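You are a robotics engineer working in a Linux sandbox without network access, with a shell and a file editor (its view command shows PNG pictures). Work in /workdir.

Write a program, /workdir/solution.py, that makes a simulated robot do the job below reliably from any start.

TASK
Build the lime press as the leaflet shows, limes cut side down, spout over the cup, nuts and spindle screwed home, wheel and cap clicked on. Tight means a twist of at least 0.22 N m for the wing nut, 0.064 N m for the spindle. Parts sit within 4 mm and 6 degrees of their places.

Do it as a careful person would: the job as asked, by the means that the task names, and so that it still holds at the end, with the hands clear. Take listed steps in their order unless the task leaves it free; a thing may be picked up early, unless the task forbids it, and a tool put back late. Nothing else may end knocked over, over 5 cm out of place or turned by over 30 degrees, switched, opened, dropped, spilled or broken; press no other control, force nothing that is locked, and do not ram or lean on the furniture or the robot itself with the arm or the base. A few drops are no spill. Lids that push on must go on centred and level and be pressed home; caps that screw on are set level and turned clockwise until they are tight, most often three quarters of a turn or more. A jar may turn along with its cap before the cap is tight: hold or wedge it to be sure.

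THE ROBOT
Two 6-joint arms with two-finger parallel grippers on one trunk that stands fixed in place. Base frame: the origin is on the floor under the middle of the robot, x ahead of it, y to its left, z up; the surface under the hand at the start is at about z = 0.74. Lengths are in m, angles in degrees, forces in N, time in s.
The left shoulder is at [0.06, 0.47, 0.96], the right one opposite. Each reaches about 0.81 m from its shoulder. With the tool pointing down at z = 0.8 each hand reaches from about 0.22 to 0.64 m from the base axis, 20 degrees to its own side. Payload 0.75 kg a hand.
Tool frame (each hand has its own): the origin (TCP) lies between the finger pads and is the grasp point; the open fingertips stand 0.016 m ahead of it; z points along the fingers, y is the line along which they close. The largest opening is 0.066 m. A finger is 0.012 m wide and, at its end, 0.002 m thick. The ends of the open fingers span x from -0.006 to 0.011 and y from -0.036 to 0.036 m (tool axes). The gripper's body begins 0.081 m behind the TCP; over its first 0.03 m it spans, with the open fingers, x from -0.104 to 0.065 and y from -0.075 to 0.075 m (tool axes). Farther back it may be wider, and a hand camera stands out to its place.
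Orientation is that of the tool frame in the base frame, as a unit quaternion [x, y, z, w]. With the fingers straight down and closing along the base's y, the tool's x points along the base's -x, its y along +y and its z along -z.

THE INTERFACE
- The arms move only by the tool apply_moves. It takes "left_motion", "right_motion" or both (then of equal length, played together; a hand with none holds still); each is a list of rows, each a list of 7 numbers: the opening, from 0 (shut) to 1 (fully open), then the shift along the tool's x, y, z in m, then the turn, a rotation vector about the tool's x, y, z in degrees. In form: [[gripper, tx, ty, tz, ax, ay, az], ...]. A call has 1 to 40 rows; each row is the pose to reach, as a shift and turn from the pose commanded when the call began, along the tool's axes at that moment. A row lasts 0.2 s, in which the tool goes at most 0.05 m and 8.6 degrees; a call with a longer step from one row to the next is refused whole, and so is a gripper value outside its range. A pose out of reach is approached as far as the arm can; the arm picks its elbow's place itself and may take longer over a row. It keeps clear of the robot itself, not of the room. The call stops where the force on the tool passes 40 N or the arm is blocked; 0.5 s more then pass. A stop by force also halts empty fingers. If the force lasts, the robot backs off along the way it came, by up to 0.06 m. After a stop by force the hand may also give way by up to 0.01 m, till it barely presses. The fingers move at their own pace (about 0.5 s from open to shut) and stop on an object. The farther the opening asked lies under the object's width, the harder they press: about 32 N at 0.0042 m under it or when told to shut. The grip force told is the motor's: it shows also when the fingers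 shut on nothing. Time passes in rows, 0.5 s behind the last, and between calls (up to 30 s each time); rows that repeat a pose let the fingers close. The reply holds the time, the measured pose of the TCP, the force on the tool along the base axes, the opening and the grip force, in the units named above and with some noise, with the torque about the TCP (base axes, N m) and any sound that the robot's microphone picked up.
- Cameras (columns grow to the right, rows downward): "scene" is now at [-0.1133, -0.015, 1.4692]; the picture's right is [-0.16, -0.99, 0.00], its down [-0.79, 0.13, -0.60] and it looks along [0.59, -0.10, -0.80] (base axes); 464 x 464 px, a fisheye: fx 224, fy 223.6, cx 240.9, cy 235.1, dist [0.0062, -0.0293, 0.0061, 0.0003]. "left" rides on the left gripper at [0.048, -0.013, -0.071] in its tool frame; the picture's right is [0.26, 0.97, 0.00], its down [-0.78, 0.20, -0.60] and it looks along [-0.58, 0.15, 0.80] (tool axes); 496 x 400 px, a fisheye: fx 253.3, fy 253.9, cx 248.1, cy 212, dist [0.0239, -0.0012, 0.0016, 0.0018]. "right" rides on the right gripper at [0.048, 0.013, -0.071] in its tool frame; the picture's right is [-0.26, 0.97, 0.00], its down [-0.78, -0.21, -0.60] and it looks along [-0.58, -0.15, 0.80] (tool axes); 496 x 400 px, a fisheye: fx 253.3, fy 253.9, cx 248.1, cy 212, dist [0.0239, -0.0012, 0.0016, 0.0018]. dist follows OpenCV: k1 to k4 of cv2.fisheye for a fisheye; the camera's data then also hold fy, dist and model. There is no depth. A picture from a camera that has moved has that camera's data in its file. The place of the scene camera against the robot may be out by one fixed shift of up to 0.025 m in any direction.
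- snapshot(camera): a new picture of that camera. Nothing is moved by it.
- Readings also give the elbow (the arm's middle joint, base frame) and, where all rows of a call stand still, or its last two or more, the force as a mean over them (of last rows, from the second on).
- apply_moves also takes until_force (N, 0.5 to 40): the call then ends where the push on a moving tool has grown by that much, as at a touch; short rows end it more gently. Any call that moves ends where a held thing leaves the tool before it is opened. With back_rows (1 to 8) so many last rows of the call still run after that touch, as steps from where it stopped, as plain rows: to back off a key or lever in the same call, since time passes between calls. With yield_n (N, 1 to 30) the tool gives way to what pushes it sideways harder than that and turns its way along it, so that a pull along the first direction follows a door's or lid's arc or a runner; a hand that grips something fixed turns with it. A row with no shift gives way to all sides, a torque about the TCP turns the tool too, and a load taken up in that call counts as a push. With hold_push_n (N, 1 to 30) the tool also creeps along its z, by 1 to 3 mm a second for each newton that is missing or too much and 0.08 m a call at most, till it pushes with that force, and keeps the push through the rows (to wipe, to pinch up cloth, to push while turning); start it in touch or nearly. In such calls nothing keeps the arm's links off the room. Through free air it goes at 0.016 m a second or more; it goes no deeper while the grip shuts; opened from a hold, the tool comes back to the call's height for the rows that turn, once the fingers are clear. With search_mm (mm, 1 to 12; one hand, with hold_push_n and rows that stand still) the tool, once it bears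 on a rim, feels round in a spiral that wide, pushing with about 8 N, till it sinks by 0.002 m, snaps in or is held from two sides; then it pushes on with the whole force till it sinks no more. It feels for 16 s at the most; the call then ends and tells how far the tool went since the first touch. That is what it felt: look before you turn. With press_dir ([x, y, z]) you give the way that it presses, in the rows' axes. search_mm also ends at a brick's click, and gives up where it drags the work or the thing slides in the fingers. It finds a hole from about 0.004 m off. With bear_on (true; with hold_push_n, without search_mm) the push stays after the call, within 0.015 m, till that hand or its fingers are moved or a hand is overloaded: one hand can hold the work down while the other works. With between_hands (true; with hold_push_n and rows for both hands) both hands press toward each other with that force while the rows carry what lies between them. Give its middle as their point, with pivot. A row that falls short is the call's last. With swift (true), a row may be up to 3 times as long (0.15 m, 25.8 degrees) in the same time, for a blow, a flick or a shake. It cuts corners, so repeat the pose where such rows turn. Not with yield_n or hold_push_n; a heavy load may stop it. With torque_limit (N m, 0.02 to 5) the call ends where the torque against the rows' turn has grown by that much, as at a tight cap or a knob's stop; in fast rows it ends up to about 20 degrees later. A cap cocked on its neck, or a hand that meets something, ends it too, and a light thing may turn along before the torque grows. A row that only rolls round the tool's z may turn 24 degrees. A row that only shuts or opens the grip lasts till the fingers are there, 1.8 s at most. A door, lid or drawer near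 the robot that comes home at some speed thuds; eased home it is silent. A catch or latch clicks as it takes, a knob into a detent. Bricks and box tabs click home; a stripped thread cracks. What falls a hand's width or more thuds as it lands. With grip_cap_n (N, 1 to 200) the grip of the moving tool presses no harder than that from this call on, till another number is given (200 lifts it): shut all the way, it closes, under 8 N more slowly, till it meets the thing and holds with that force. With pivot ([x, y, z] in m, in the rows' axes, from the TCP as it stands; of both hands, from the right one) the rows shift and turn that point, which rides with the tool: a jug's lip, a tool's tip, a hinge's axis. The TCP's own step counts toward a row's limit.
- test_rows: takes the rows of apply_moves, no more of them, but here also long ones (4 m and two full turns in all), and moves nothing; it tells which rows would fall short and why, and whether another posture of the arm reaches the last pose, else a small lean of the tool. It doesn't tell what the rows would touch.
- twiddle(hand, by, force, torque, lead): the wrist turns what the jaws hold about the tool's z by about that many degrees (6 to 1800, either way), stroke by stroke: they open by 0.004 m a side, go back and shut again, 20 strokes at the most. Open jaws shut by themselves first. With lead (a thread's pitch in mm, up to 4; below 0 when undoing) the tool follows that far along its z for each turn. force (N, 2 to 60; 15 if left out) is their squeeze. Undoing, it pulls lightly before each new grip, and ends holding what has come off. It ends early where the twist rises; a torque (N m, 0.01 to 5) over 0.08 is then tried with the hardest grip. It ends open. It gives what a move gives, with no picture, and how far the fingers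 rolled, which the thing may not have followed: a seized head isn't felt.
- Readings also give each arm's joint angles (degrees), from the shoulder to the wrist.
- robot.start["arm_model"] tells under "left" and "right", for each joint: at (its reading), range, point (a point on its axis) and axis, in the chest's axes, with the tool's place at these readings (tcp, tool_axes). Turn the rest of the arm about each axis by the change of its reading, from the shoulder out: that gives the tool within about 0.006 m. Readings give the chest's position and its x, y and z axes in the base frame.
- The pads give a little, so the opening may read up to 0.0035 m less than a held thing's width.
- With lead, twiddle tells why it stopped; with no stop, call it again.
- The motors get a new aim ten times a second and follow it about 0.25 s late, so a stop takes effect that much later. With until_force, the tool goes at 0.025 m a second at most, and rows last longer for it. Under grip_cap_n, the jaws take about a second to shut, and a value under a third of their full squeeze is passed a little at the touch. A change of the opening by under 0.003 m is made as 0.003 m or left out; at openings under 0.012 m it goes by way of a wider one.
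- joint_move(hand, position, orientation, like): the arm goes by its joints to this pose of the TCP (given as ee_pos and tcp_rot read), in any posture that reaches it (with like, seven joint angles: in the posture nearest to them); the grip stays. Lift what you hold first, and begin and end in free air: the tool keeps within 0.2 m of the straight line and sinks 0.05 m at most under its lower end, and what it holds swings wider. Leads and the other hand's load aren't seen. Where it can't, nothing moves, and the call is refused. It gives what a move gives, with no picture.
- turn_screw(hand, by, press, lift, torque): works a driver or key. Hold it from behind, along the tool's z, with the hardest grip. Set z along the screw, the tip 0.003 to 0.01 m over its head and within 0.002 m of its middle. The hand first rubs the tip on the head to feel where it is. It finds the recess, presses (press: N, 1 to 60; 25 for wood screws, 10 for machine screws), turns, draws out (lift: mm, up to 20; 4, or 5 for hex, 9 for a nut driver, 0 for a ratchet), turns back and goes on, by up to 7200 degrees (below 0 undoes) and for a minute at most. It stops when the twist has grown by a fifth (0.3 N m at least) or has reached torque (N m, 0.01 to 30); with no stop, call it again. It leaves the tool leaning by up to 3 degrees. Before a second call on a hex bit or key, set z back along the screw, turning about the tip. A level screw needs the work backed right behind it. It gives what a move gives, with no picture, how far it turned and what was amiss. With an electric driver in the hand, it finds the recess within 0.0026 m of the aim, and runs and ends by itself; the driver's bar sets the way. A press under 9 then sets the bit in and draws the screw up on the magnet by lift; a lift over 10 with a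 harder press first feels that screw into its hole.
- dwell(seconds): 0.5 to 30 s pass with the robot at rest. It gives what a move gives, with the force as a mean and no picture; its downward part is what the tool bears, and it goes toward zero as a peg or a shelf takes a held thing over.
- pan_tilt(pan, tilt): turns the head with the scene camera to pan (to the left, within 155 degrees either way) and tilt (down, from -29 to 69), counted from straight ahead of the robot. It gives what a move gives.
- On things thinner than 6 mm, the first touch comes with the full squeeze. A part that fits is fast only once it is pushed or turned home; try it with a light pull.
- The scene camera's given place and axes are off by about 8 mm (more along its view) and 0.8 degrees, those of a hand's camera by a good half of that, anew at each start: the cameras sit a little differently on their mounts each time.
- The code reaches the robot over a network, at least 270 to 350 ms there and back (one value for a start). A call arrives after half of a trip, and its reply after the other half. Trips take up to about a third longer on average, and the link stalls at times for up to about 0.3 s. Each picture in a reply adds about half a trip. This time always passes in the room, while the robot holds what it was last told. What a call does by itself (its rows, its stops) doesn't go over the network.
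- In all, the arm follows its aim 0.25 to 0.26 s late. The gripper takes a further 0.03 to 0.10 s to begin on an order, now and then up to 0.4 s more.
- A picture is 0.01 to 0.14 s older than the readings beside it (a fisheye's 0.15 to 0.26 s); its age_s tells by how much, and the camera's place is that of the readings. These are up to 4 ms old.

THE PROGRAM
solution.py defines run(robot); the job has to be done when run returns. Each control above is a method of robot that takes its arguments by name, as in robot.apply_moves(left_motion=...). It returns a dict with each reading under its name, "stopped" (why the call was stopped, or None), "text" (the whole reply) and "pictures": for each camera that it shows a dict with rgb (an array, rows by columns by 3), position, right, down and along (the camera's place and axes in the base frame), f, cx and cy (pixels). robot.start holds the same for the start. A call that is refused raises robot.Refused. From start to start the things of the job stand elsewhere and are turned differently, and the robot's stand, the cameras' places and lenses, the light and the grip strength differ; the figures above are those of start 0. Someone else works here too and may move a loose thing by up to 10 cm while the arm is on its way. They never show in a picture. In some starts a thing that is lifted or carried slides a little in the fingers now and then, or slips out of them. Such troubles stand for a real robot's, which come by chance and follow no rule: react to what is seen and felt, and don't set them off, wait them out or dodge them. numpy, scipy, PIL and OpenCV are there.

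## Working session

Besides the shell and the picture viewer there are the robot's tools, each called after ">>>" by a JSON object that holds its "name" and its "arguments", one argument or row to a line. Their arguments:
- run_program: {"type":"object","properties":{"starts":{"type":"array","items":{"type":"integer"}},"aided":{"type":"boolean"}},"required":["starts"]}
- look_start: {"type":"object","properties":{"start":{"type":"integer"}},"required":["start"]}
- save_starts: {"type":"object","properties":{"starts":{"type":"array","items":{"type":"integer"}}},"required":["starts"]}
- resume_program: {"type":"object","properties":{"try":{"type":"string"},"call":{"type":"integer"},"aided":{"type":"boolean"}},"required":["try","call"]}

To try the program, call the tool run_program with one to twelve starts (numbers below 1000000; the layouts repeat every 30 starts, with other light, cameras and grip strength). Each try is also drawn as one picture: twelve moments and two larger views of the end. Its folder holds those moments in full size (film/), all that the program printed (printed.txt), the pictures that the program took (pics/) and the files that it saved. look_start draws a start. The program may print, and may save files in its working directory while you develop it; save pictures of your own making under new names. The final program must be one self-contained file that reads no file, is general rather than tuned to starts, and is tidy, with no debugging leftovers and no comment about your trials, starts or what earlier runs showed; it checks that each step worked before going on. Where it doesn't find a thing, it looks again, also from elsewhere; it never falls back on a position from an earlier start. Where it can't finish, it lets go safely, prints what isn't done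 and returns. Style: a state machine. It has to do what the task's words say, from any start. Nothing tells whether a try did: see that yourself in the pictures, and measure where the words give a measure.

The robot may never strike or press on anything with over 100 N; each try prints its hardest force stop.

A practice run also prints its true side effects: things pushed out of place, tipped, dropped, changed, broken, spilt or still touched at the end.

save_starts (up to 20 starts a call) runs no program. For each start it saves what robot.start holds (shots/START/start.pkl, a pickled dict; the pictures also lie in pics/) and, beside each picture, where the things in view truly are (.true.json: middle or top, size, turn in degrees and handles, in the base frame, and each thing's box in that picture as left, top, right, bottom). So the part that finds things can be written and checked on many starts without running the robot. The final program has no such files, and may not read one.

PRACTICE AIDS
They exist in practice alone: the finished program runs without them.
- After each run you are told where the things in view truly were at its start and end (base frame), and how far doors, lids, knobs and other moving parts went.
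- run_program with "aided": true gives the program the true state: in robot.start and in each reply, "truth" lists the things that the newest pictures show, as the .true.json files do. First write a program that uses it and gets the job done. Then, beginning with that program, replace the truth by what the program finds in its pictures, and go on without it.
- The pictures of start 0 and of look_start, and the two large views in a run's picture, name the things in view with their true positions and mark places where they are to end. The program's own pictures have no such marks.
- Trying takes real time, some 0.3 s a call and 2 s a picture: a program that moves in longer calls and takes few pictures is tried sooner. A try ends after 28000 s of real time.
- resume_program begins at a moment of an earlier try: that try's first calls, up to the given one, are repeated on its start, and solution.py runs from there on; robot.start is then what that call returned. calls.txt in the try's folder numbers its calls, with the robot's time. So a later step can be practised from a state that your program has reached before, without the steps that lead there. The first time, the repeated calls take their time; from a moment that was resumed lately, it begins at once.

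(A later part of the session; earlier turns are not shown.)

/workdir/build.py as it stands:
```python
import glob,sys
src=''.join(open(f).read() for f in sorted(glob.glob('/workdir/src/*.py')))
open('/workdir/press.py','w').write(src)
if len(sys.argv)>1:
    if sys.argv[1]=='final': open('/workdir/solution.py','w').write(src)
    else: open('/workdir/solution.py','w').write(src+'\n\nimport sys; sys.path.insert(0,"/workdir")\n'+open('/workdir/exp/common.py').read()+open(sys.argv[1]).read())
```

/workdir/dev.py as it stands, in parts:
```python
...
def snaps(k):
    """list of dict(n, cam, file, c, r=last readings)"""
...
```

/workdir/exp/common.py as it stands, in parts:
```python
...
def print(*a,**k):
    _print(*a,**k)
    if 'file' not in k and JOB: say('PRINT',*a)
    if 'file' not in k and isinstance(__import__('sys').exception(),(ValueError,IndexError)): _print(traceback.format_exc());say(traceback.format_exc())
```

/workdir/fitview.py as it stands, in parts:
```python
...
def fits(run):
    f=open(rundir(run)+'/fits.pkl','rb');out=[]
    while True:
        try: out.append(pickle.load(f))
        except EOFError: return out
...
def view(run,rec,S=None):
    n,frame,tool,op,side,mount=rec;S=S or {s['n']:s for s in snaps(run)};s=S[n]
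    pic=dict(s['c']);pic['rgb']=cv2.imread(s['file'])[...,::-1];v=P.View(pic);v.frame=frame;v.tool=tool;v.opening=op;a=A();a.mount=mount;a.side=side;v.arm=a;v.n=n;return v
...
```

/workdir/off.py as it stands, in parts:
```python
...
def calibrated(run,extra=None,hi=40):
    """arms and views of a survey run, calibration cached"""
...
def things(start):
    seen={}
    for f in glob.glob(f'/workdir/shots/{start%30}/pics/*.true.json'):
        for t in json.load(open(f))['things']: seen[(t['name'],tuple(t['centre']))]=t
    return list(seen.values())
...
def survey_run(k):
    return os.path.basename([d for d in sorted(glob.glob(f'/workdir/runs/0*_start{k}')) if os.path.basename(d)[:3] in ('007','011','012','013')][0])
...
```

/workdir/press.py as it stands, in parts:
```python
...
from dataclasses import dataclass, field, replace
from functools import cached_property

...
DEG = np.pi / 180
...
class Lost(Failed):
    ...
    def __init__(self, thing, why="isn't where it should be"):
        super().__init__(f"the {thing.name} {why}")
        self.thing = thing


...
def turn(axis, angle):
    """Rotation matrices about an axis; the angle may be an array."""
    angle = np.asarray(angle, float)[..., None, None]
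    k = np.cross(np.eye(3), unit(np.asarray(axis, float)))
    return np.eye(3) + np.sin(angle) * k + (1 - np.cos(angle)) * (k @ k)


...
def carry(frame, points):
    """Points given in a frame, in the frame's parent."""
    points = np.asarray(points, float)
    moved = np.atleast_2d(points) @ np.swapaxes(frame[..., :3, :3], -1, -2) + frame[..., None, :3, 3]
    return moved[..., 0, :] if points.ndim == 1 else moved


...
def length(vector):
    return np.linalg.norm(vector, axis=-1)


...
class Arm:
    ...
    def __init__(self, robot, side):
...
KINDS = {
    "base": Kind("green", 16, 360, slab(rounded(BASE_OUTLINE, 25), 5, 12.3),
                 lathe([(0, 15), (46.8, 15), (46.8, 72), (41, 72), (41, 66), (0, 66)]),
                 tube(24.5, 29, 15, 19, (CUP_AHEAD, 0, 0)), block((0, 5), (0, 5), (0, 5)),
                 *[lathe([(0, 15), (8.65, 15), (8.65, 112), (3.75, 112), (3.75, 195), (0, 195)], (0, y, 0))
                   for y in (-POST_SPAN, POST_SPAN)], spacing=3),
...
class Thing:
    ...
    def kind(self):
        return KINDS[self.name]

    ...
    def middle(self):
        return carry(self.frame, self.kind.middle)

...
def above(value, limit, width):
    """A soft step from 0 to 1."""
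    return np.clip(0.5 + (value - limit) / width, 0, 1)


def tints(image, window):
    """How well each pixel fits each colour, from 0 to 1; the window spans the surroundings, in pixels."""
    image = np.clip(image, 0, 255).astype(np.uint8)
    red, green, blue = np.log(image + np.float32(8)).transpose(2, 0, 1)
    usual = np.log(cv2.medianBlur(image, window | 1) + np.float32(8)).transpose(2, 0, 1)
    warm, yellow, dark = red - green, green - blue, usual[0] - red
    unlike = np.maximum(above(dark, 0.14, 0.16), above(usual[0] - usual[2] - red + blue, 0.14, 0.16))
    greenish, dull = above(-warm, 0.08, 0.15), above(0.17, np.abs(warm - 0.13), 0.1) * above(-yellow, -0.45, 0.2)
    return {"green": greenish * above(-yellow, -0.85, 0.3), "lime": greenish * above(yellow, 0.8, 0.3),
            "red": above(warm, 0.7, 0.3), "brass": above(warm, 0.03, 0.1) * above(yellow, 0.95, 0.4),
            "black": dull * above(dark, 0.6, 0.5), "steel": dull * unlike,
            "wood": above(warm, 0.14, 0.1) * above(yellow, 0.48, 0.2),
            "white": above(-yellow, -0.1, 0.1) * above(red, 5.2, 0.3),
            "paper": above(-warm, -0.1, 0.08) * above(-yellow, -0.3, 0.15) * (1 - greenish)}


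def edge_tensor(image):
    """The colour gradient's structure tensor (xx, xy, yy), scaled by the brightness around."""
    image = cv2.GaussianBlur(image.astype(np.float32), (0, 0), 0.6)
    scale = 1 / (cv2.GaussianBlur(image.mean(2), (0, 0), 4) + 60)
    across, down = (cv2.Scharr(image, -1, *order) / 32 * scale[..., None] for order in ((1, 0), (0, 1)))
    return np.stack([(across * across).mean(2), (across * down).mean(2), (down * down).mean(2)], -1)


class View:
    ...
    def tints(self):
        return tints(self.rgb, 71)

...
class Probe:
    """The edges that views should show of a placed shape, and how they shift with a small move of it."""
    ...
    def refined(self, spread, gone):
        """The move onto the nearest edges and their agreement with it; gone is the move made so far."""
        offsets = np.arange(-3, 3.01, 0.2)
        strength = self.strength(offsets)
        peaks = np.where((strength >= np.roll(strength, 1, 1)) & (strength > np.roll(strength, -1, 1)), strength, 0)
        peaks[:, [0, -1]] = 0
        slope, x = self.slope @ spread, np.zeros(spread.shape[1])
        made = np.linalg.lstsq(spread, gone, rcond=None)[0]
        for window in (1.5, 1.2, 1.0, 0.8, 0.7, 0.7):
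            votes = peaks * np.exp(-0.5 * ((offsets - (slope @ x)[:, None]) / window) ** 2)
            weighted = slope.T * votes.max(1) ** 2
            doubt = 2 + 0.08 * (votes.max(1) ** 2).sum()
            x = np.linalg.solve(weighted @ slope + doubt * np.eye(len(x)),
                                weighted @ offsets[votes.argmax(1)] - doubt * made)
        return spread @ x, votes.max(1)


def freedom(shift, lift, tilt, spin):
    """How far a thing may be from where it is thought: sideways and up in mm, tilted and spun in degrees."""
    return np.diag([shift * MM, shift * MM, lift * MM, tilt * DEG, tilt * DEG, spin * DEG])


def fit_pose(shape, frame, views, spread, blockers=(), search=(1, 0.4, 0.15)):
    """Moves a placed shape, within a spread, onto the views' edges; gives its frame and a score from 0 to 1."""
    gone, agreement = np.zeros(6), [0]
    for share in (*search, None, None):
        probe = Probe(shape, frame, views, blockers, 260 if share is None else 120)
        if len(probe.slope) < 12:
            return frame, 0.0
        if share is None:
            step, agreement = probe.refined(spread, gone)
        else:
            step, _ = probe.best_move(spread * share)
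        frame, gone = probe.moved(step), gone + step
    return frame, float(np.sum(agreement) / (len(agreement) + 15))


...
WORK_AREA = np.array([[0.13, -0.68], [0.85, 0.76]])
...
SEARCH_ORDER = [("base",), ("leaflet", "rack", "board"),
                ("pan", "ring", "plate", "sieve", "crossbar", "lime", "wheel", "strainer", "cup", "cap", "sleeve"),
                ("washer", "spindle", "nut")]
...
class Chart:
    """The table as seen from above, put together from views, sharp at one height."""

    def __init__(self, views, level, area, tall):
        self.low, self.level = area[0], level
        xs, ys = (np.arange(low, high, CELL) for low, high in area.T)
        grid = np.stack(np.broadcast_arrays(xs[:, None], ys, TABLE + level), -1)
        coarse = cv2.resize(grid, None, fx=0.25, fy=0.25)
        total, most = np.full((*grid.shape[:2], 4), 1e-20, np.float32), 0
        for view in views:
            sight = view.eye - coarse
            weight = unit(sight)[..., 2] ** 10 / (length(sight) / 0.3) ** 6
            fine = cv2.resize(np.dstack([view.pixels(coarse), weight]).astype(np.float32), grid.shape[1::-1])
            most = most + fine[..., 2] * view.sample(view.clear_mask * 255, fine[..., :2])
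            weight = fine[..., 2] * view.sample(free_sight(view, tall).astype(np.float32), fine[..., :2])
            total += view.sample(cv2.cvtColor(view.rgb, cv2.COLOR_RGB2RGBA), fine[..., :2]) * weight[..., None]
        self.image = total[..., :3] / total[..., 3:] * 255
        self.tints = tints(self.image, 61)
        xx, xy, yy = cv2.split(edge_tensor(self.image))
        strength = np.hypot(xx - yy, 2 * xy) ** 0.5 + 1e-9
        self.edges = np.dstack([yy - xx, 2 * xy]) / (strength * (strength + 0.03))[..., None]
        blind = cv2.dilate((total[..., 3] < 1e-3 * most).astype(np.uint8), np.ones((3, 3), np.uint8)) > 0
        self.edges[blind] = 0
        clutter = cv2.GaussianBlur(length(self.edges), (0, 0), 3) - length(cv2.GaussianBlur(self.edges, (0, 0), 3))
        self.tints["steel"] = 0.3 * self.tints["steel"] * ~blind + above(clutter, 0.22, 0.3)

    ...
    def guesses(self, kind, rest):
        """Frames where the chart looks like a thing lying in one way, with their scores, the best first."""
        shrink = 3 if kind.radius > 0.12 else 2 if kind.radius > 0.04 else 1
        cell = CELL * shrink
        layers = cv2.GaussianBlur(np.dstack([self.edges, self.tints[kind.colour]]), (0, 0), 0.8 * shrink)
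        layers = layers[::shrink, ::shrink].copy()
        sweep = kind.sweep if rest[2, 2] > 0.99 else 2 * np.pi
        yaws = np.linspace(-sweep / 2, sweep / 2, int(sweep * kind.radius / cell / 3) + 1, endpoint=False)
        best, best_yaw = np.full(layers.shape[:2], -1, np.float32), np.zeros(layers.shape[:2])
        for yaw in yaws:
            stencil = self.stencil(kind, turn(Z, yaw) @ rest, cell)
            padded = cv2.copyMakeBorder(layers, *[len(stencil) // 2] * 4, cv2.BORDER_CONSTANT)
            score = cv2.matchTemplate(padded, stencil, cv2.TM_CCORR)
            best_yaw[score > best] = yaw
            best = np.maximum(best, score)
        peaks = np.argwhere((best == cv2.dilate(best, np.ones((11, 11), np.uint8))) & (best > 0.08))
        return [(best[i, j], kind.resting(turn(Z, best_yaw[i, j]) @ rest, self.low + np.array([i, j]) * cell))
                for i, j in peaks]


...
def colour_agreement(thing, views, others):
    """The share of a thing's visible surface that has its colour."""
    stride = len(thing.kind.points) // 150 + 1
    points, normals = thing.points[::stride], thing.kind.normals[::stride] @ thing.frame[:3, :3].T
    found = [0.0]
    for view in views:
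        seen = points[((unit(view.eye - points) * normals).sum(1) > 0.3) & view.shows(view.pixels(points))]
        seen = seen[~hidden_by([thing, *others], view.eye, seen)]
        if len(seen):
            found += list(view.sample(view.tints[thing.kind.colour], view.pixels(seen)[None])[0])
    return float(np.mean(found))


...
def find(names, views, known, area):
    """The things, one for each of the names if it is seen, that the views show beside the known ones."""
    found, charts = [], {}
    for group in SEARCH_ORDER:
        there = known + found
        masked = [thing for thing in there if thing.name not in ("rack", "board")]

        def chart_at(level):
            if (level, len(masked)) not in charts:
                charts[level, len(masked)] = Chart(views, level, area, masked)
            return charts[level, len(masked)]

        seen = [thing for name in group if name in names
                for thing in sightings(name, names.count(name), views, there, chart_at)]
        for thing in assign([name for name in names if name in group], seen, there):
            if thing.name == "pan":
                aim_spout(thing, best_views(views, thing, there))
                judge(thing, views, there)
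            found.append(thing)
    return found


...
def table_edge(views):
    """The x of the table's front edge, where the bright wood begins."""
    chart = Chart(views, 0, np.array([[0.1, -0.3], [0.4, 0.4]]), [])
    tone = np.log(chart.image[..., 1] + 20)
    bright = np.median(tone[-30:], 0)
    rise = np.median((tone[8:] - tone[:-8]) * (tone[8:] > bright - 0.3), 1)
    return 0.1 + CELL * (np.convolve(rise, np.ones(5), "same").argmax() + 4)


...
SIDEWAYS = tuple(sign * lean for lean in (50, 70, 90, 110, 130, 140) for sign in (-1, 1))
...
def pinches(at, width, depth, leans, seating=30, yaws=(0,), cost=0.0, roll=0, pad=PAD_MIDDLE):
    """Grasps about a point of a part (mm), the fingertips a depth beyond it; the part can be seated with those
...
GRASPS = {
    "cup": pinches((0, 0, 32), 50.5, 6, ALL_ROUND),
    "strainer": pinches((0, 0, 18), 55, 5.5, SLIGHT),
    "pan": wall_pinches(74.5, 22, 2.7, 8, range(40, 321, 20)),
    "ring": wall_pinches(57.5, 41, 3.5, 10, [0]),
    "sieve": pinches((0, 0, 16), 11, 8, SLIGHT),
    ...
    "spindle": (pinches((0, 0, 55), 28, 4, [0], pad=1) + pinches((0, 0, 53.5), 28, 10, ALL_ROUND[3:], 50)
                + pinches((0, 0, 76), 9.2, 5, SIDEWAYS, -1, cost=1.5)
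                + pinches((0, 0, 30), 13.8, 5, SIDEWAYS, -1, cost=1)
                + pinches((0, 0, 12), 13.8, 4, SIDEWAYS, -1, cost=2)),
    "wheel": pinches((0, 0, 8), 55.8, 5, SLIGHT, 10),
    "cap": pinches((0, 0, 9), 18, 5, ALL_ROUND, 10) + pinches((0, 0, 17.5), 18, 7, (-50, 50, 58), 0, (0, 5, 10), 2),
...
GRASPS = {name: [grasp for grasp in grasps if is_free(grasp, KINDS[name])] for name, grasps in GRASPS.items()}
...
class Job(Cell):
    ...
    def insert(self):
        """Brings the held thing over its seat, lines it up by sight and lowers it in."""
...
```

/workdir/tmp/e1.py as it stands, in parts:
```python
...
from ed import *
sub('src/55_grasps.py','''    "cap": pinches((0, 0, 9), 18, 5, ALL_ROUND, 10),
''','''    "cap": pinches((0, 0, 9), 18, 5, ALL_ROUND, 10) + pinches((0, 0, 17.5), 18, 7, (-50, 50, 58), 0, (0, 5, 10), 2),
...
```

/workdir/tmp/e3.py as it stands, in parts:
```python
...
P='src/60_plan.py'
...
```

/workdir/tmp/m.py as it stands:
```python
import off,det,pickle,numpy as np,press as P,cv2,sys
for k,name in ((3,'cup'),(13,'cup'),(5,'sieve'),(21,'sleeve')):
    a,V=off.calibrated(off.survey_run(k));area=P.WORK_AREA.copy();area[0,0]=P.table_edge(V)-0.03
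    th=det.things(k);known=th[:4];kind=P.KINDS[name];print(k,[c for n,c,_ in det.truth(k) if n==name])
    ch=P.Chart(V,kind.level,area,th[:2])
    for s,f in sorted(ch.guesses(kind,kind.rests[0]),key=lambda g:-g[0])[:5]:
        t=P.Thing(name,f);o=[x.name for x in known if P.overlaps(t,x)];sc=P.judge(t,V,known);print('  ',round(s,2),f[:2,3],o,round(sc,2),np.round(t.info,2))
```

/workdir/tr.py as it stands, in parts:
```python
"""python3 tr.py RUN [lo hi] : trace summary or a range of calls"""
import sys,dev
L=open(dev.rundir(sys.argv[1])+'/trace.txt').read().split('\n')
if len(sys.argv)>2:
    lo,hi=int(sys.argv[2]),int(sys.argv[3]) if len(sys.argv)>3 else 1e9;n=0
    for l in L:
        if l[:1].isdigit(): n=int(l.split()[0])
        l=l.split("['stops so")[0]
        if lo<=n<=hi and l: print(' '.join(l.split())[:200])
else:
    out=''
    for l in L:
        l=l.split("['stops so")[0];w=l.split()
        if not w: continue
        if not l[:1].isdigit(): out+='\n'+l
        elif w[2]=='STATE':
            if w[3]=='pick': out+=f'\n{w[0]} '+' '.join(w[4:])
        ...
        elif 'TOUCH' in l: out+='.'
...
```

```bash
cd /workdir; cat > ed.py <<'E'
import glob
def path(f): return '/workdir/'+f if '.' in f else glob.glob(f'/workdir/src/*{f}*.py')[0]
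def sub(f,a,b,c=1):
    f=path(f);s=open(f).read();assert a in s,(f,a);open(f,'w').write(s.replace(a,b) if c==0 else s.replace(a,b,c))
def span(f,a,b,new):
    f=path(f);s=open(f).read();i=s.index(a);j=s.index(b,i+1) if b else len(s);open(f,'w').write(s[:i]+new+s[j:])
E
python3 - <<'E'
from ed import *
sub('00_head',"from functools import cached_property","from functools import cached_property, lru_cache, partial")
span('20_view','    return {"green"','def edge_tensor','''    fits = {"green": greenish * above(-yellow, -0.85, 0.3), "lime": greenish * above(yellow, 0.8, 0.3),
            "red": above(warm, 0.7, 0.3), "brass": above(warm, 0.03, 0.1) * above(yellow, 0.95, 0.4),
            "black": dull * above(dark, 0.6, 0.5), "steel": dull * unlike,
            "wood": above(warm, 0.14, 0.1) * above(yellow, 0.48, 0.2),
            "white": above(-yellow, -0.1, 0.1) * above(red, 5.2, 0.3),
            "paper": above(-warm, -0.1, 0.08) * above(-yellow, -0.3, 0.15) * (1 - greenish)}
    return {colour: (100 * fit + 0.5).astype(np.uint8) for colour, fit in fits.items()}


''')
sub('20_view','each colour, from 0 to 1;','each colour, in per cent;')
sub('50_find','''        self.image = total[..., :3] / total[..., 3:] * 255
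        self.tints = tints(self.image, 61)
        xx, xy, yy = cv2.split(edge_tensor(self.image))
''','''        image = total[..., :3] / total[..., 3:] * 255
        self.tints, self.green = tints(image, 61), image[..., 1].astype(np.uint8)
        xx, xy, yy = cv2.split(edge_tensor(image))
''')
sub('50_find','0.3 * self.tints["steel"] * ~blind + above(clutter, 0.22, 0.3)','(0.3 * self.tints["steel"] * ~blind + 100 * above(clutter, 0.22, 0.3)).astype(np.uint8)')
sub('50_find','''        layers = cv2.GaussianBlur(np.dstack([self.edges, self.tints[kind.colour]]), (0, 0), 0.8 * shrink)
        layers = layers[::shrink, ::shrink].copy()
''','''        layers = np.dstack([self.edges, self.tints[kind.colour] / np.float32(100)])
        layers = cv2.GaussianBlur(layers, (0, 0), 0.8 * shrink)[::shrink, ::shrink].copy()
''')
sub('50_find','return float(np.mean(found))','return np.mean(found) / 100')
sub('50_find','np.log(chart.image[..., 1] + 20)','np.log(chart.green + 20.0)')
span('50_find','    found, charts = [], {}','        seen = [thing for name in group','''    found = []
    for group in SEARCH_ORDER:
        there = known + found
        tall = [thing for thing in there if thing.name not in ("rack", "board")]
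        chart_at = lru_cache(3)(partial(Chart, views, area, tall))
''')
sub('50_find','def __init__(self, views, level, area, tall):','def __init__(self, views, area, tall, level):')
sub('50_find','Chart(views, 0, np.array([[0.1, -0.3], [0.4, 0.4]]), [])','Chart(views, np.array([[0.1, -0.3], [0.4, 0.4]]), [], 0)')
E
python3 build.py; python3 /tmp/m.py; cat src/30_calib.py
```

```text
import 98 98 1
load 113 113 2
cal 256 189 16
find 319 260 70
[('base', 0.49), ('leaflet', 0.39), ('rack', 0.28), ('board', 0.48), ('pan', 0.33), ('ring', 0.57), ('plate', 0.59), ('sieve', 0.54), ('crossbar', 0.59), ('lime', 0.67), ('lime', 0.69), ('lime', 0.58), ('wheel', 0.58), ('strainer', 0.57), ('cup', 0.51), ('cap', 0.51), ('sleeve', 0.52), ('sleeve', 0.51), ('washer', 0.57), ('washer', 0.54), ('spindle', 0.35), ('nut', 0.3), ('nut', 0.41)]
[('base', 0.5), ('leaflet', 0.4), ('rack', 0.31), ('board', 0.51), ('pan', 0.37), ('ring', 0.57), ('plate', 0.6), ('sieve', 0.56), ('crossbar', 0.58), ('lime', 0.69), ('lime', 0.67), ('lime', 0.59), ('wheel', 0.58), ('strainer', 0.57), ('cup', 0.51), ('cap', 0.54), ('sleeve', 0.54), ('sleeve', 0.53), ('washer', 0.56), ('washer', 0.54), ('spindle', 0.35), ('nut', 0.4), ('nut', 0.3)]


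# ---------------------------------------------------------------- calibration

def fit_mount(arm, views):
    """Finds the camera's pose in the tool frame from the outline of the open fingers."""
    grey = np.percentile([view.rgb.mean(2) for view in views], 60, axis=0).astype(np.float32)
    grey, view = cv2.GaussianBlur(grey, (0, 0), 1.0), views[0]
    points, along, inner = [], [], []
    for side, (ends, count) in itertools.product((1, -1), zip(FINGER_EDGES, (16, 4, 16))):
        start, end = on_finger(ends, side, view.opening)
        points += list(np.linspace(start, end, count + 2)[1:-1])
        along += [unit(end - start)] * count
        inner += [on_finger((3, 2, 2), side, view.opening)] * count
    points, along, inner = np.array(points), np.array(along), np.array(inner)
    step, sigma = np.zeros(6), np.repeat([5 * MM, 0.4 * DEG], 3)
    for reach in (36, 24, 12, 6, 3, 3):
        mount = arm.mount @ twist(step)
        pixels = view.pixels(points, mount)
        normal = unit(view.pixels(points + 0.1 * MM * along, mount) - pixels)[:, ::-1] * [-1, 1]
        normal *= np.sign(((pixels - view.pixels(inner, mount)) * normal).sum(1))[:, None]
        offsets = np.arange(-reach, reach + 0.1, 0.2)
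        scan = pixels[:, None] + normal[:, None] * offsets[:, None]
        rise = (view.sample(grey, scan + normal[:, None]) - view.sample(grey, scan - normal[:, None]))
        found = scan[np.arange(len(scan)), rise.argmax(1)]

        def misses(x):
            return ((view.pixels(points, arm.mount @ twist(x)) - found) * normal).sum(1) / 0.15

        step = robust_fit(misses, step, sigma, reach * 1.5)
    if np.median(np.abs(misses(step))) > 4:
        raise Failed(f"the {arm.side} camera doesn't show the fingers")
    arm.mount = arm.mount @ twist(step)


def grain_features(view):
    """Features of the wood's grain, found in the picture as laid onto the table."""
    cell = 1.0 * MM
    xs = np.arange(max(0.15, view.eye[0] - 0.3), min(0.9, view.eye[0] + 0.36), cell)
    ys = np.arange(view.eye[1] - 0.34, view.eye[1] + 0.34, cell)
    grid = np.stack(np.broadcast_arrays(xs[:, None], ys, TABLE), -1)
    pixels = view.pixels(grid)
    tone = np.log(view.rgb[..., 1:].astype(np.float32).mean(2) + 8)
    flat = view.sample(tone, pixels)
    usable = view.sample(cv2.erode(view.clear_mask, np.ones((15, 15), np.uint8)), pixels)
    usable[unit(view.eye - grid)[..., 2] < 0.5] = 0
    flat = cv2.GaussianBlur(flat, (0, 0), 1.1) - cv2.GaussianBlur(flat, (0, 0), 8)
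    flat = np.clip(128 + 1500 * flat, 0, 255).astype(np.uint8)
    sift = cv2.SIFT_create(contrastThreshold=0.02, edgeThreshold=20)
    spots = sorted({(k.pt, k.size): k.response for k in sift.detect(flat, usable)}.items(), key=lambda s: -s[1])
    if len(spots) < 20:
        return None
    spots, codes = sift.compute(flat, [cv2.KeyPoint(*place, size, 0) for (place, size), _ in spots[:1500]])
    places = np.array([[xs[0] + k.pt[1] * cell, ys[0] + k.pt[0] * cell, TABLE] for k in spots])
    return places, view.local_rays(view.pixels(places)), codes


def grain_matches(views):
    """Rays from pairs of views that meet on the table: two index arrays and two ray arrays."""
    features = [grain_features(view) for view in views]
    matcher, found = cv2.BFMatcher(), []
    for (i, a), (j, b) in itertools.combinations(enumerate(features), 2):
        if a is None or b is None or length(views[i].eye[:2] - views[j].eye[:2]) > 0.45:
            continue
        pairs = np.array([(m.queryIdx, m.trainIdx) for m, n in matcher.knnMatch(a[2], b[2], 2)
                          if m.distance < 0.8 * n.distance], int).reshape(-1, 2)
        pairs = pairs[length(a[0][pairs[:, 0]] - b[0][pairs[:, 1]]) < 0.11]
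        if len(pairs) < 12:
            continue
        _, agree = cv2.findHomography(a[0][pairs[:, 0], :2] / MM, b[0][pairs[:, 1], :2] / MM, cv2.RANSAC, 1.3)
        pairs = pairs[agree[:, 0] > 0]
        if len(pairs) >= 12:
            found += [(i, j, a[1][m], b[1][n]) for m, n in pairs[::len(pairs) // 60 + 1]]
    if len(found) < 100:
        raise Failed("too little of the table's grain is seen")
    return [np.array(column) for column in zip(*found)]


def calibrate(arms, views):
    """Fits joint offsets, sag and camera mounts so that all views agree on the table's grain."""
    for arm in arms:
        fit_mount(arm, [view for view in views if view.arm is arm])
    for view in views:
        view.locate()
    first, second, first_rays, second_rays = grain_matches(views)
    mounts = [arm.mount for arm in arms]
    motors = np.array([view.motor for view in views])
    owners = [np.array([view.arm is arm for view in views]) for arm in arms]
    arm_sigma = np.concatenate([np.array([1.5, 2, 2, 3, 3, 3]) * DEG, np.array([1e-3, 0.1, 0.2, 0.4, 0.4, 1e-3]) * DEG,
                                np.repeat([0.25 * MM, 0.1 * DEG], 3)])
    view_sigma = np.repeat([0.3 * MM, 0.05 * DEG], 3)
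    sigma = np.concatenate([arm_sigma, arm_sigma, np.tile(view_sigma, len(views))])

    def cameras(x):
        frames = np.zeros((len(views), 4, 4))
        for arm, mount, owned, part in zip(arms, mounts, owners, x[:36].reshape(2, 18)):
            arm.offset, arm.sag, arm.mount = part[:6], part[6:12], mount @ twist(part[12:])
            frames[owned] = arm.tool_at(arm.true_angles(motors[owned])) @ arm.mount
        own = x[36:].reshape(-1, 6)
        return frames @ pose(own[:, :3], Rotation.from_rotvec(own[:, 3:]).as_matrix())

    def misses(x):
        frames, spots, blur = cameras(x), [], []
        for index, local in ((first, first_rays), (second, second_rays)):
            rays = np.einsum("nij,nj->ni", frames[index, :3, :3], local)
            distance = (TABLE - frames[index, 2, 3]) / rays[:, 2]
            spots.append(frames[index, :2, 3] + rays[:, :2] * distance[:, None])
            blur.append(distance / np.sqrt(np.abs(rays[:, 2])) * 0.002)
        return ((spots[0] - spots[1]) / np.hypot(*blur)[:, None]).ravel()

    x = np.zeros(len(sigma))
    for scale in (100, 20, 5, 2, 1, 1):
        x = robust_fit(misses, x, sigma, scale, rounds=2)
    if np.median(np.abs(misses(x))) > 1.5:
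        raise Failed("the pictures of the table don't agree")
    for view, frame in zip(views, cameras(x)):
        view.locate()
        view.frame = frame
```

```bash
cd /workdir; python3 tr.py 038 764 796 | cut -c1-150 | grep -v STATE; python3 fitview.py 038 766,768,777,779,788,790 nut 0.12
```

```text
764 1764s/1424 fit base [761, 764] 0.45 [0. 0.2 0.2] [ 0.1 0.1 -0. ] 0.2s
764 1764s/1424 fit nut [761, 764] 0.26 [-0.4 -0.3 -0.3] [-0.2 -0.3 -0.1] 0.2s
764 1764s/1424 CHECK nut [-0.4 -0.4 0.3] [ -0.3 -0.1 -14.2] True
766 1779s/1434 l 46 [290. 27.7 797.8] err [-1.5 3.1 -3.3] [0. 0. 0.4] F [ 0.7 -0.9 2.7] op66.0
767 1779s/1435 fit nut [767] 0.18 [0.7 0.6 1. ] [ 0.5 -8.6 1.2] 0.1s
768 1782s/1436 l 5 [290.3 57.7 782.8] err [-0.2 0.3 -0.4] [-0.2 0.1 -0.1] F [-0.3 -0.8 3.9] op52.8
769 1782s/1437 fit nut [767, 769] 0.29 [ 0.7 -2.8 0.7] [ -0.5 -11.1 0.5] 0.1s
770 1785s/1438 l 3 [293.5 60.6 779.4] err [ 0.8 -0.4 -1.2] [-0.3 0.2 -0. ] F [-6.1 7.6 2. ] op52.8
771 1786s/1439 l 4 [293.5 60.6 765. ] err [ 0.6 0. -2. ] [-0.2 0. -0.1] F [-3.9 6. 3.4] op52.8
772 1788s/1439 l 3 TOUCH [293.5 60.6 761. ] err [ 0.5 0.1 -1.1] [-0.2 -0. -0.2] F [-3.5 5.7 3. ] op52.8
773 1790s/1440 l open 0.0 -> 0.0 sq25 moved [-0.9 0.8 0.1]
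773 1790s/1440 PRINT pick: the nut isn't gripped
774 1791s/1440 l open 7.0 -> 5.9 sq0 moved [-0. 0.2 0.2]
775 1793s/1441 l 4 [293.2 59.6 791.9] err [-1. -1.5 0.9] [ 0.4 -0.4 0.1] F [-0.6 -0.4 -5.6] op5.9
776 1804s/1449 l 37 [292.6 30.5 796.8] err [ 0.2 -0.9 1.1] [0.3 0.1 0.4] F [-0.7 0.2 2.8] op66.0
777 1804s/1450 fit nut [777] 0.08 [ 2.8 -3.8 -0.7] [1.2 0. 3.4] 0.1s
778 1807s/1451 l 4 [293.1 60.5 781.8] err [-1.7 1.3 0.4] [0. 0.1 0. ] F [ 0.7 -2.1 2.8] op53.0
779 1807s/1452 fit nut [777, 779] 0.07 [ 4.1 -2.2 1.1] [ 1.4 -0. 3.9] 0.1s
779 1807s/1452 PRINT pick: the nut isn't where it should be
780 1809s/1453 l 4 [294.8 61.7 812.1] err [0.2 0.4 1.1] [-0. 0. -0.2] F [ 0.9 0. -5.3] op53.0
781 1814s/1455 l 12 [299.9 76.9 885.4] err [0.5 0.4 0.6] [-0. 0.1 -0.4] F [-3.5 6.3 -0.6] op66.0
783 1820s/1459 l 21 [ 300. 400. 1030.] err [-0.7 -0.8 -0.3] [-0.1 -0.1 0. ] F [ 5. -1.4 2.4] op66.0
784 1826s/1462 r 25 [305.7 17.1 867.8] err [ 1.8 -0.1 -0.8] [ 0.2 0.1 -0.1] F [1.4 2. 3.3] op66.0
785 1826s/1470 [('board', 0.32), ('pan', 0.32), ('nut', 0.32)] missing []
786 1845s/1481 r 26 [ 300. -400. 1030.] err [-0.4 -1.5 -1.6] [-0.1 -0.4 -0.1] F [5.4 1.8 2.3] op66.0
787 1851s/1484 l 24 [339.6 729.3 800.4] err [ 3.4 0.7 -1.2] [-0.1 0.3 0. ] F [1.5 1.4 3.8] op66.0
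788 1851s/1485 fit nut [788] 0.22 [3.1 5.6 1.6] [-3.6 12.6 4.3] 0.1s
789 1854s/1486 l 5 [332.2 765.3 785.4] err [ 1. 0.1 -1.3] [ 0.1 0.2 -0.2] F [-6.1 -5.1 3.4] op53.0
790 1854s/1487 fit nut [788, 790] 0.19 [ 0.2 -0. 0.4] [-1.4 0. 1.7] 0.1s
790 1854s/1487 PRINT pick: the nut isn't where it should be
791 1856s/1488 l 4 [332.2 765.4 817.1] err [ 0.4 -0.7 1.2] [ 0.3 0.5 -0.4] F [ 5. 5.7 -4.6] op53.0
792 1860s/1490 l 12 [305.5 761.3 885.4] err [-0. -0.1 0. ] [-0.1 0. -0.2] F [ 6.3 7. -1.3] op66.0
794 1865s/1492 l 14 [294.1 797.8 877.9] err [-1.8 0.1 -0.7] [ 0.3 -0.1 -0. ] F [0.6 1.5 3.4] op66.0
795 1865s/1502 [('board', 0.32), ('pan', 0.32)] missing ['nut']
796 1878s/1507 l 15 [435.5 761.3 885.4] err [ 1.6 0.5 -0. ] [ 0.2 -0.1 -0. ] F [-4.7 -2.7 0.7] op66.0
```

View /workdir/tmp/a.png

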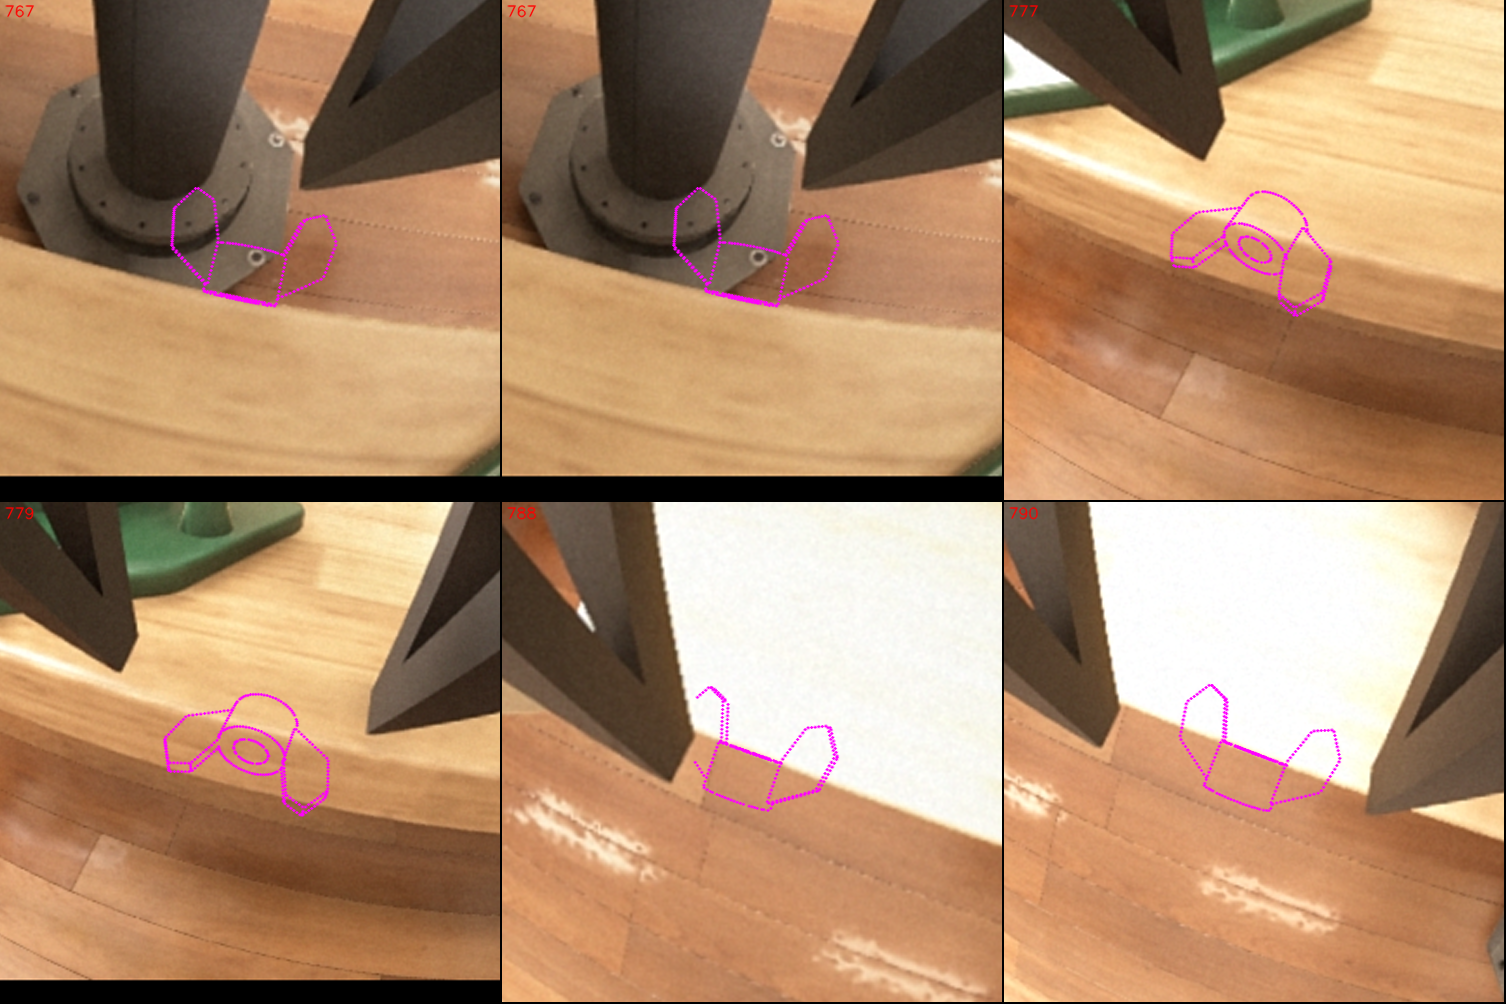

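```bash
cd /workdir; cat > /tmp/t2.py <<'E'
import sys; sys.path.insert(0,'/workdir')
import numpy as np, press as P, fitview as fv, scipy.linalg as sl
from dev import snaps
from collections import defaultdict
res=defaultdict(list)
for run in ('038','037','036','035','031'):
    S={s['n']:s for s in snaps(run)}
    for f in fv.fits(run):
        if f['name'] not in ('nut','spindle','washer','cap','sleeve') or f['held']: continue
        V=[fv.view(run,r,S) for r in f['views']]
        for v in V: v.load=[]
        k=P.KINDS[f['name']]; mid=P.carry(f['frame'],k.middle)
        near=[t for t in (P.Thing(*o) for o in f['others']) if P.length(t.middle-mid)<0.08+k.radius+t.kind.radius]
        pr=P.Probe(k,f['frame'],V,near)
        if len(pr.slope)<12: continue
        _,a=pr.refined(P.freedom(.3,.3,.3,.3),np.zeros(6))
        i=0;lam=0
        for v,px,n in pr.scans:
            w=a[i:i+len(n)];i+=len(n)
            ang=np.arange(0,180,15)*P.DEG
            c=(n@np.array([np.cos(ang),np.sin(ang)]))**2
            c=c**2
            lam+=len(n)*((w@c)/(c.sum(0)+1e-9)).min()
        mean=a.sum()/(len(a)+15);lam/=len(a)+15
        res[f['name']].append((run,f['views'][-1][0],round(mean,2),round(lam,2),round(lam/mean,2)))
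for k,v in res.items():
    v=[x for x in v if x[2]>0.17]
    print(k,len(v),np.percentile([x[4] for x in v],[0,5,25,50,75]).round(2),[tuple(map(str,x)) for x in sorted(v,key=lambda x:x[4])[:8]])
E
python3 /tmp/t2.py | tr -d "'"
```

```text
nut 144 [0.25 0.69 0.81 0.87 0.9 ] [(038, 790, 0.19, 0.05, 0.25), (038, 788, 0.22, 0.08, 0.34), (038, 767, 0.22, 0.08, 0.38), (038, 769, 0.25, 0.12, 0.47), (038, 888, 0.2, 0.13, 0.65), (031, 669, 0.39, 0.26, 0.66), (037, 778, 0.25, 0.17, 0.67), (037, 763, 0.32, 0.22, 0.69)]
sleeve 63 [0.67 0.77 0.87 0.89 0.92] [(038, 480, 0.42, 0.28, 0.67), (035, 448, 0.42, 0.3, 0.73), (035, 491, 0.46, 0.34, 0.75), (036, 428, 0.42, 0.32, 0.77), (031, 466, 0.49, 0.38, 0.78), (037, 522, 0.52, 0.42, 0.79), (037, 476, 0.52, 0.41, 0.8), (037, 479, 0.52, 0.41, 0.8)]
washer 63 [0.75 0.8  0.88 0.93 0.94] [(036, 588, 0.54, 0.4, 0.75), (038, 610, 0.44, 0.33, 0.76), (038, 660, 0.48, 0.36, 0.76), (036, 590, 0.49, 0.39, 0.8), (031, 624, 0.44, 0.36, 0.8), (036, 632, 0.47, 0.39, 0.82), (031, 583, 0.44, 0.36, 0.82), (038, 613, 0.52, 0.43, 0.83)]
spindle 76 [0.56 0.65 0.8  0.86 0.91] [(031, 1109, 0.2, 0.11, 0.56), (031, 1107, 0.23, 0.13, 0.57), (036, 974, 0.35, 0.21, 0.59), (031, 1118, 0.25, 0.15, 0.62), (031, 956, 0.39, 0.26, 0.66), (031, 1173, 0.25, 0.17, 0.68), (031, 1245, 0.2, 0.14, 0.68), (035, 925, 0.4, 0.29, 0.72)]
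cap 21 [0.78 0.83 0.88 0.94 0.96] [(031, 1415, 0.5, 0.39, 0.78), (031, 1350, 0.49, 0.41, 0.83), (031, 1232, 0.49, 0.42, 0.85), (031, 1234, 0.48, 0.41, 0.85), (031, 1229, 0.46, 0.4, 0.87), (031, 1348, 0.51, 0.45, 0.88), (035, 1057, 0.52, 0.47, 0.9), (031, 1215, 0.47, 0.43, 0.91)]
```

```bash
cd /workdir; grep -n "small" src/16_parts.py src/15_shapes.py; sed -i "s/if f\['name'\] not in ('nut','spindle','washer','cap','sleeve') or f\['held'\]: continue/if not P.KINDS[f['name']].small or not f['held']: continue\n        f['others']=[]/; s/('038','037','036','035','031')/('038','037','036','035')/; s/\[:8\]/[:5]/" /tmp/t2.py; python3 /tmp/t2.py | tr -d "'"; python3 -c "
import press as P;print([n for n,k in P.KINDS.items() if k.small])"
```

```text
src/16_parts.py:22:        self.colour, self.level, self.sweep, self.small = colour, level * MM, sweep * DEG, self.radius < 0.05
strainer 13 [0.88 0.9  0.93 0.95 0.97] [(038, 102, 0.48, 0.42, 0.88), (038, 181, 0.41, 0.38, 0.92), (038, 175, 0.43, 0.39, 0.93), (036, 114, 0.43, 0.4, 0.93), (036, 120, 0.41, 0.38, 0.93)]
nut 37 [0.63 0.73 0.83 0.88 0.93] [(038, 904, 0.29, 0.18, 0.63), (037, 806, 0.3, 0.22, 0.73), (036, 780, 0.31, 0.23, 0.73), (037, 804, 0.34, 0.26, 0.74), (037, 812, 0.33, 0.25, 0.75)]
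cup 13 [0.8  0.81 0.83 0.9  0.93] [(038, 152, 0.5, 0.4, 0.8), (038, 158, 0.54, 0.43, 0.81), (038, 154, 0.53, 0.43, 0.82), (035, 121, 0.47, 0.39, 0.83), (036, 91, 0.44, 0.37, 0.84)]
lime 48 [0.38 0.5  0.68 0.81 0.87] [(035, 310, 0.31, 0.12, 0.38), (036, 221, 0.3, 0.12, 0.4), (037, 274, 0.42, 0.21, 0.5), (035, 352, 0.33, 0.17, 0.5), (035, 358, 0.29, 0.16, 0.56)]
sleeve 33 [0.74 0.81 0.88 0.92 0.96] [(035, 460, 0.52, 0.39, 0.74), (035, 415, 0.54, 0.44, 0.81), (035, 434, 0.53, 0.42, 0.81), (038, 468, 0.56, 0.47, 0.83), (038, 466, 0.57, 0.48, 0.84)]
washer 43 [0.75 0.78 0.84 0.89 0.93] [(038, 655, 0.49, 0.37, 0.75), (036, 642, 0.46, 0.35, 0.76), (037, 627, 0.44, 0.35, 0.78), (037, 581, 0.43, 0.34, 0.79), (035, 573, 0.38, 0.3, 0.8)]
spindle 14 [0.67 0.74 0.82 0.86 0.91] [(035, 899, 0.39, 0.26, 0.67), (035, 901, 0.39, 0.3, 0.78), (037, 942, 0.42, 0.33, 0.8), (035, 905, 0.41, 0.34, 0.82), (037, 932, 0.53, 0.45, 0.84)]
wheel 14 [0.86 0.87 0.91 0.92 0.94] [(036, 1052, 0.46, 0.4, 0.86), (035, 965, 0.56, 0.49, 0.88), (036, 1016, 0.55, 0.49, 0.9), (035, 982, 0.5, 0.45, 0.91), (035, 988, 0.51, 0.47, 0.91)]
cap 10 [0.84 0.85 0.87 0.88 0.91] [(037, 1089, 0.55, 0.46, 0.84), (035, 1038, 0.52, 0.45, 0.86), (037, 1097, 0.56, 0.49, 0.87), (037, 1070, 0.55, 0.49, 0.88), (037, 1099, 0.56, 0.49, 0.88)]
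['lime', 'wheel', 'strainer', 'cup', 'cap', 'sleeve', 'washer', 'spindle', 'nut']
```

```bash
cd /workdir; python3 - <<'E'
from ed import *
sub('40_fit','''        return spread @ x, votes.max(1)
''','''        return spread @ x, votes.max(1)

    def weakest(self, agreement):
        """What the agreement would add up to if all edges did as badly as those of the worst direction."""
        total, directions = 0, turn(Z, np.arange(0, 180, 15) * DEG)[:, :2, 0].T
        for _, _, normals in self.scans:
            weights, own, agreement = (normals @ directions) ** 4, agreement[:len(normals)], agreement[len(normals):]
            total += len(own) * (own @ weights / (weights.sum(0) + 1e-9)).min()
        return total
''')
sub('40_fit','''    """Moves a placed shape, within a spread, onto the views' edges; gives its frame and a score from 0 to 1."""
    gone, agreement = np.zeros(6), [0]
''','''    """Moves a placed shape, within a spread, onto the views' edges; gives its frame and a score from 0 to 1.
    A small steel part has no telling colour, so its edges have to agree all round."""
    gone = np.zeros(6)
''')
sub('40_fit','''    return frame, float(np.sum(agreement) / (len(agreement) + 15))''','''    most = 1.5 * probe.weakest(agreement) if shape.small and shape.colour == "steel" else np.inf
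    return frame, min(agreement.sum(), most) / (len(agreement) + 15)''')
span('55_grasps','                + pinches((0, 0, 76)','    "wheel": pinches','''                + [grasp for height, width, depth, cost in ((76, 9.2, 9, 1), (76, 9.2, 5, 3.5), (30, 13.8, 8, 1),
                                                            (30, 13.8, 5, 2.5), (12, 13.8, 4, 3))
                   for grasp in pinches((0, 0, height), width, depth, SIDEWAYS, -1, cost=cost)]),
''')
E
python3 build.py; python3 -c "
import press as P
print([(n,k.colour) for n,k in P.KINDS.items()]); print(len(P.GRASPS['spindle']))"; cat > /tmp/t3.py <<'E'
import sys; sys.path.insert(0,'/workdir')
import off,det,numpy as np,press as P,time
for k in eval(sys.argv[1]):
    a,V=off.calibrated(off.survey_run(k));area=P.WORK_AREA.copy();area[0,0]=P.table_edge(V)-0.03
    old=det.things(k); known=[t for t in old if t.name not in ('washer','spindle','nut')]
    new=P.find(['washer','washer','spindle','nut','nut'],V,known,area)
    f=lambda ts:[(t.name[:3],*np.round(t.middle[:2]*1000).astype(int).tolist(),round(float(t.score),2)) for t in sorted(ts,key=lambda t:(t.name,t.middle[1])) if t.name in('spindle','nut')]
    print(k,round(area[0,0]+.03,3),f(old),'\n        ',f(new),flush=True)
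E
(python3 /tmp/t3.py "range(0,30,2)" > tmp/o1.txt &  python3 /tmp/t3.py "range(1,30,2)" > tmp/o2.txt; wait); cat tmp/o1.txt tmp/o2.txt | tr -d "'"
```

```text
[('base', 'green'), ('leaflet', 'paper'), ('rack', 'wood'), ('board', 'white'), ('pan', 'steel'), ('ring', 'steel'), ('plate', 'green'), ('sieve', 'brass'), ('crossbar', 'green'), ('lime', 'lime'), ('wheel', 'black'), ('strainer', 'black'), ('cup', 'steel'), ('cap', 'red'), ('sleeve', 'brass'), ('washer', 'steel'), ('spindle', 'steel'), ('nut', 'steel')]
63
0 0.211 [(nut, 372, -454, 0.36), (nut, 507, -249, 0.46), (spi, 649, -311, 0.34)] 
         [(nut, 372, -454, 0.36), (nut, 507, -249, 0.46), (spi, 650, -311, 0.35)]
2 0.262 [(nut, 280, -107, 0.3), (nut, 342, -79, 0.3), (spi, 277, 94, 0.35)] 
         [(nut, 280, -107, 0.3), (nut, 341, -78, 0.32), (spi, 276, 94, 0.35)]
4 0.259 [(nut, 447, -471, 0.31), (nut, 303, -205, 0.33), (spi, 483, -510, 0.28)] 
         [(nut, 447, -471, 0.32), (nut, 303, -205, 0.33), (spi, 484, -509, 0.28)]
6 0.207 [(nut, 616, -385, 0.34), (nut, 261, 10, 0.36), (spi, 503, -181, 0.36)] 
         [(nut, 616, -386, 0.34), (nut, 261, 10, 0.35), (spi, 503, -181, 0.36)]
8 0.307 [(nut, 344, -259, 0.33), (nut, 369, 157, 0.32), (spi, 664, -205, 0.37)] 
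         [(nut, 343, -259, 0.33), (nut, 369, 158, 0.32), (spi, 663, -205, 0.38)]
10 0.211 [(nut, 200, -125, 0.27), (nut, 279, 25, 0.36), (spi, 459, -274, 0.35)] 
         [(nut, 200, -125, 0.21), (nut, 279, 25, 0.36), (spi, 459, -274, 0.37)]
12 0.214 [(nut, 604, -326, 0.38), (nut, 235, -272, 0.4), (spi, 673, -388, 0.31)] 
         [(nut, 603, -327, 0.38), (nut, 235, -272, 0.4), (spi, 673, -387, 0.3)]
14 0.254 [(nut, 485, -423, 0.36), (nut, 291, -210, 0.31), (spi, 403, -329, 0.38)] 
         [(nut, 485, -423, 0.37), (nut, 291, -210, 0.31), (spi, 403, -329, 0.36)]
16 0.21 [(nut, 342, -398, 0.45), (nut, 578, 36, 0.32), (spi, 485, -50, 0.39)] 
         [(nut, 342, -398, 0.45), (nut, 578, 36, 0.32), (spi, 486, -49, 0.41)]
18 0.213 [(nut, 737, -382, 0.29), (nut, 594, -326, 0.32), (spi, 589, -106, 0.3)] 
         [(nut, 737, -383, 0.3), (nut, 593, -327, 0.32), (spi, 589, -106, 0.3)]
20 0.308 [(nut, 748, -326, 0.31), (nut, 353, -137, 0.34), (spi, 368, 35, 0.4)] 
         [(nut, 747, -326, 0.31), (nut, 353, -137, 0.33), (spi, 368, 35, 0.4)]
22 0.258 [(nut, 373, -423, 0.31), (nut, 600, -352, 0.37), (spi, 719, -247, 0.33)] 
         [(nut, 373, -423, 0.3), (nut, 600, -352, 0.36), (spi, 720, -247, 0.32)]
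24 0.214 [(nut, 537, -363, 0.43), (nut, 698, -269, 0.31), (spi, 589, -304, 0.3)] 
         [(nut, 537, -363, 0.43), (nut, 696, -269, 0.3), (spi, 588, -305, 0.31)]
26 0.302 [(nut, 477, -501, 0.34), (nut, 504, -431, 0.39), (spi, 548, -194, 0.37)] 
         [(nut, 477, -501, 0.34), (nut, 503, -431, 0.38), (spi, 548, -194, 0.38)]
28 0.213 [(nut, 579, -516, 0.34), (nut, 742, -357, 0.22), (spi, 596, 54, 0.32)] 
         [(nut, 580, -517, 0.34), (nut, 747, -355, 0.29), (spi, 596, 56, 0.32)]
1 0.21 [(nut, 444, -331, 0.4), (nut, 307, -260, 0.3), (spi, 253, -174, 0.35)] 
         [(nut, 444, -331, 0.41), (nut, 307, -260, 0.29), (spi, 253, -174, 0.35)]
3 0.214 [(nut, 300, -203, 0.41), (nut, 674, -128, 0.23), (spi, 543, -50, 0.4)] 
         [(nut, 301, -203, 0.41), (nut, 682, -125, 0.32), (spi, 543, -50, 0.41)]
5 0.214 [(nut, 577, -356, 0.47), (nut, 239, -292, 0.39), (spi, 712, -323, 0.3)] 
         [(nut, 578, -356, 0.46), (nut, 239, -292, 0.4), (spi, 711, -322, 0.29)]
7 0.202 [(nut, 370, -498, 0.36), (nut, 517, -418, 0.38), (spi, 607, -289, 0.28)] 
         [(nut, 370, -498, 0.36), (nut, 517, -419, 0.41), (spi, 606, -289, 0.38)]
9 0.202 [(nut, 358, -182, 0.29), (nut, 222, -139, 0.37), (spi, 733, -302, 0.33)] 
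         [(nut, 357, -182, 0.29), (nut, 222, -139, 0.37), (spi, 734, -301, 0.32)]
11 0.216 [(nut, 390, -410, 0.45), (nut, 582, -28, 0.38), (spi, 733, -321, 0.37)] 
         [(nut, 390, -410, 0.45), (nut, 581, -28, 0.37), (spi, 732, -321, 0.36)]
13 0.207 [(nut, 354, -432, 0.37), (nut, 453, -179, 0.42), (spi, 514, -120, 0.35)] 
         [(nut, 354, -432, 0.36), (nut, 453, -179, 0.4), (spi, 514, -118, 0.37)]
15 0.259 [(nut, 555, -397, 0.32), (nut, 553, -162, 0.37), (spi, 392, -132, 0.26)] 
         [(nut, 555, -397, 0.33), (nut, 553, -163, 0.36), (spi, 389, -129, 0.27)]
17 0.214 [(nut, 439, -311, 0.38), (nut, 290, -80, 0.37), (spi, 208, 133, 0.23)] 
         [(nut, 439, -311, 0.38), (nut, 290, -80, 0.37), (spi, 437, -175, 0.29)]
19 0.21 [(nut, 298, -289, 0.33), (nut, 205, -221, 0.29), (spi, 671, -167, 0.24)] 
         [(nut, 298, -289, 0.33), (nut, 203, -222, 0.36), (spi, 678, -170, 0.22)]
21 0.264 [(nut, 486, -408, 0.37), (nut, 543, -108, 0.37), (spi, 641, -65, 0.41)] 
         [(nut, 486, -408, 0.37), (nut, 543, -108, 0.36), (spi, 641, -65, 0.41)]
23 0.211 [(nut, 550, -484, 0.4), (nut, 259, -188, 0.38), (spi, 429, -456, 0.3)] 
         [(nut, 549, -485, 0.39), (nut, 259, -188, 0.38), (spi, 429, -457, 0.32)]
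25 0.21 [(nut, 418, -517, 0.39), (nut, 477, -236, 0.47), (spi, 578, -467, 0.36)] 
         [(nut, 418, -517, 0.39), (nut, 477, -236, 0.46), (spi, 579, -467, 0.35)]
27 0.21 [(nut, 551, -231, 0.41), (nut, 265, -5, 0.35), (spi, 585, 151, 0.31)] 
         [(nut, 551, -231, 0.41), (nut, 265, -5, 0.35), (spi, 585, 149, 0.29)]
29 0.213 [(nut, 717, -355, 0.31), (nut, 298, -213, 0.29), (spi, 364, -94, 0.32)] 
         [(nut, 716, -355, 0.31), (nut, 298, -213, 0.31), (spi, 364, -94, 0.32)]
```

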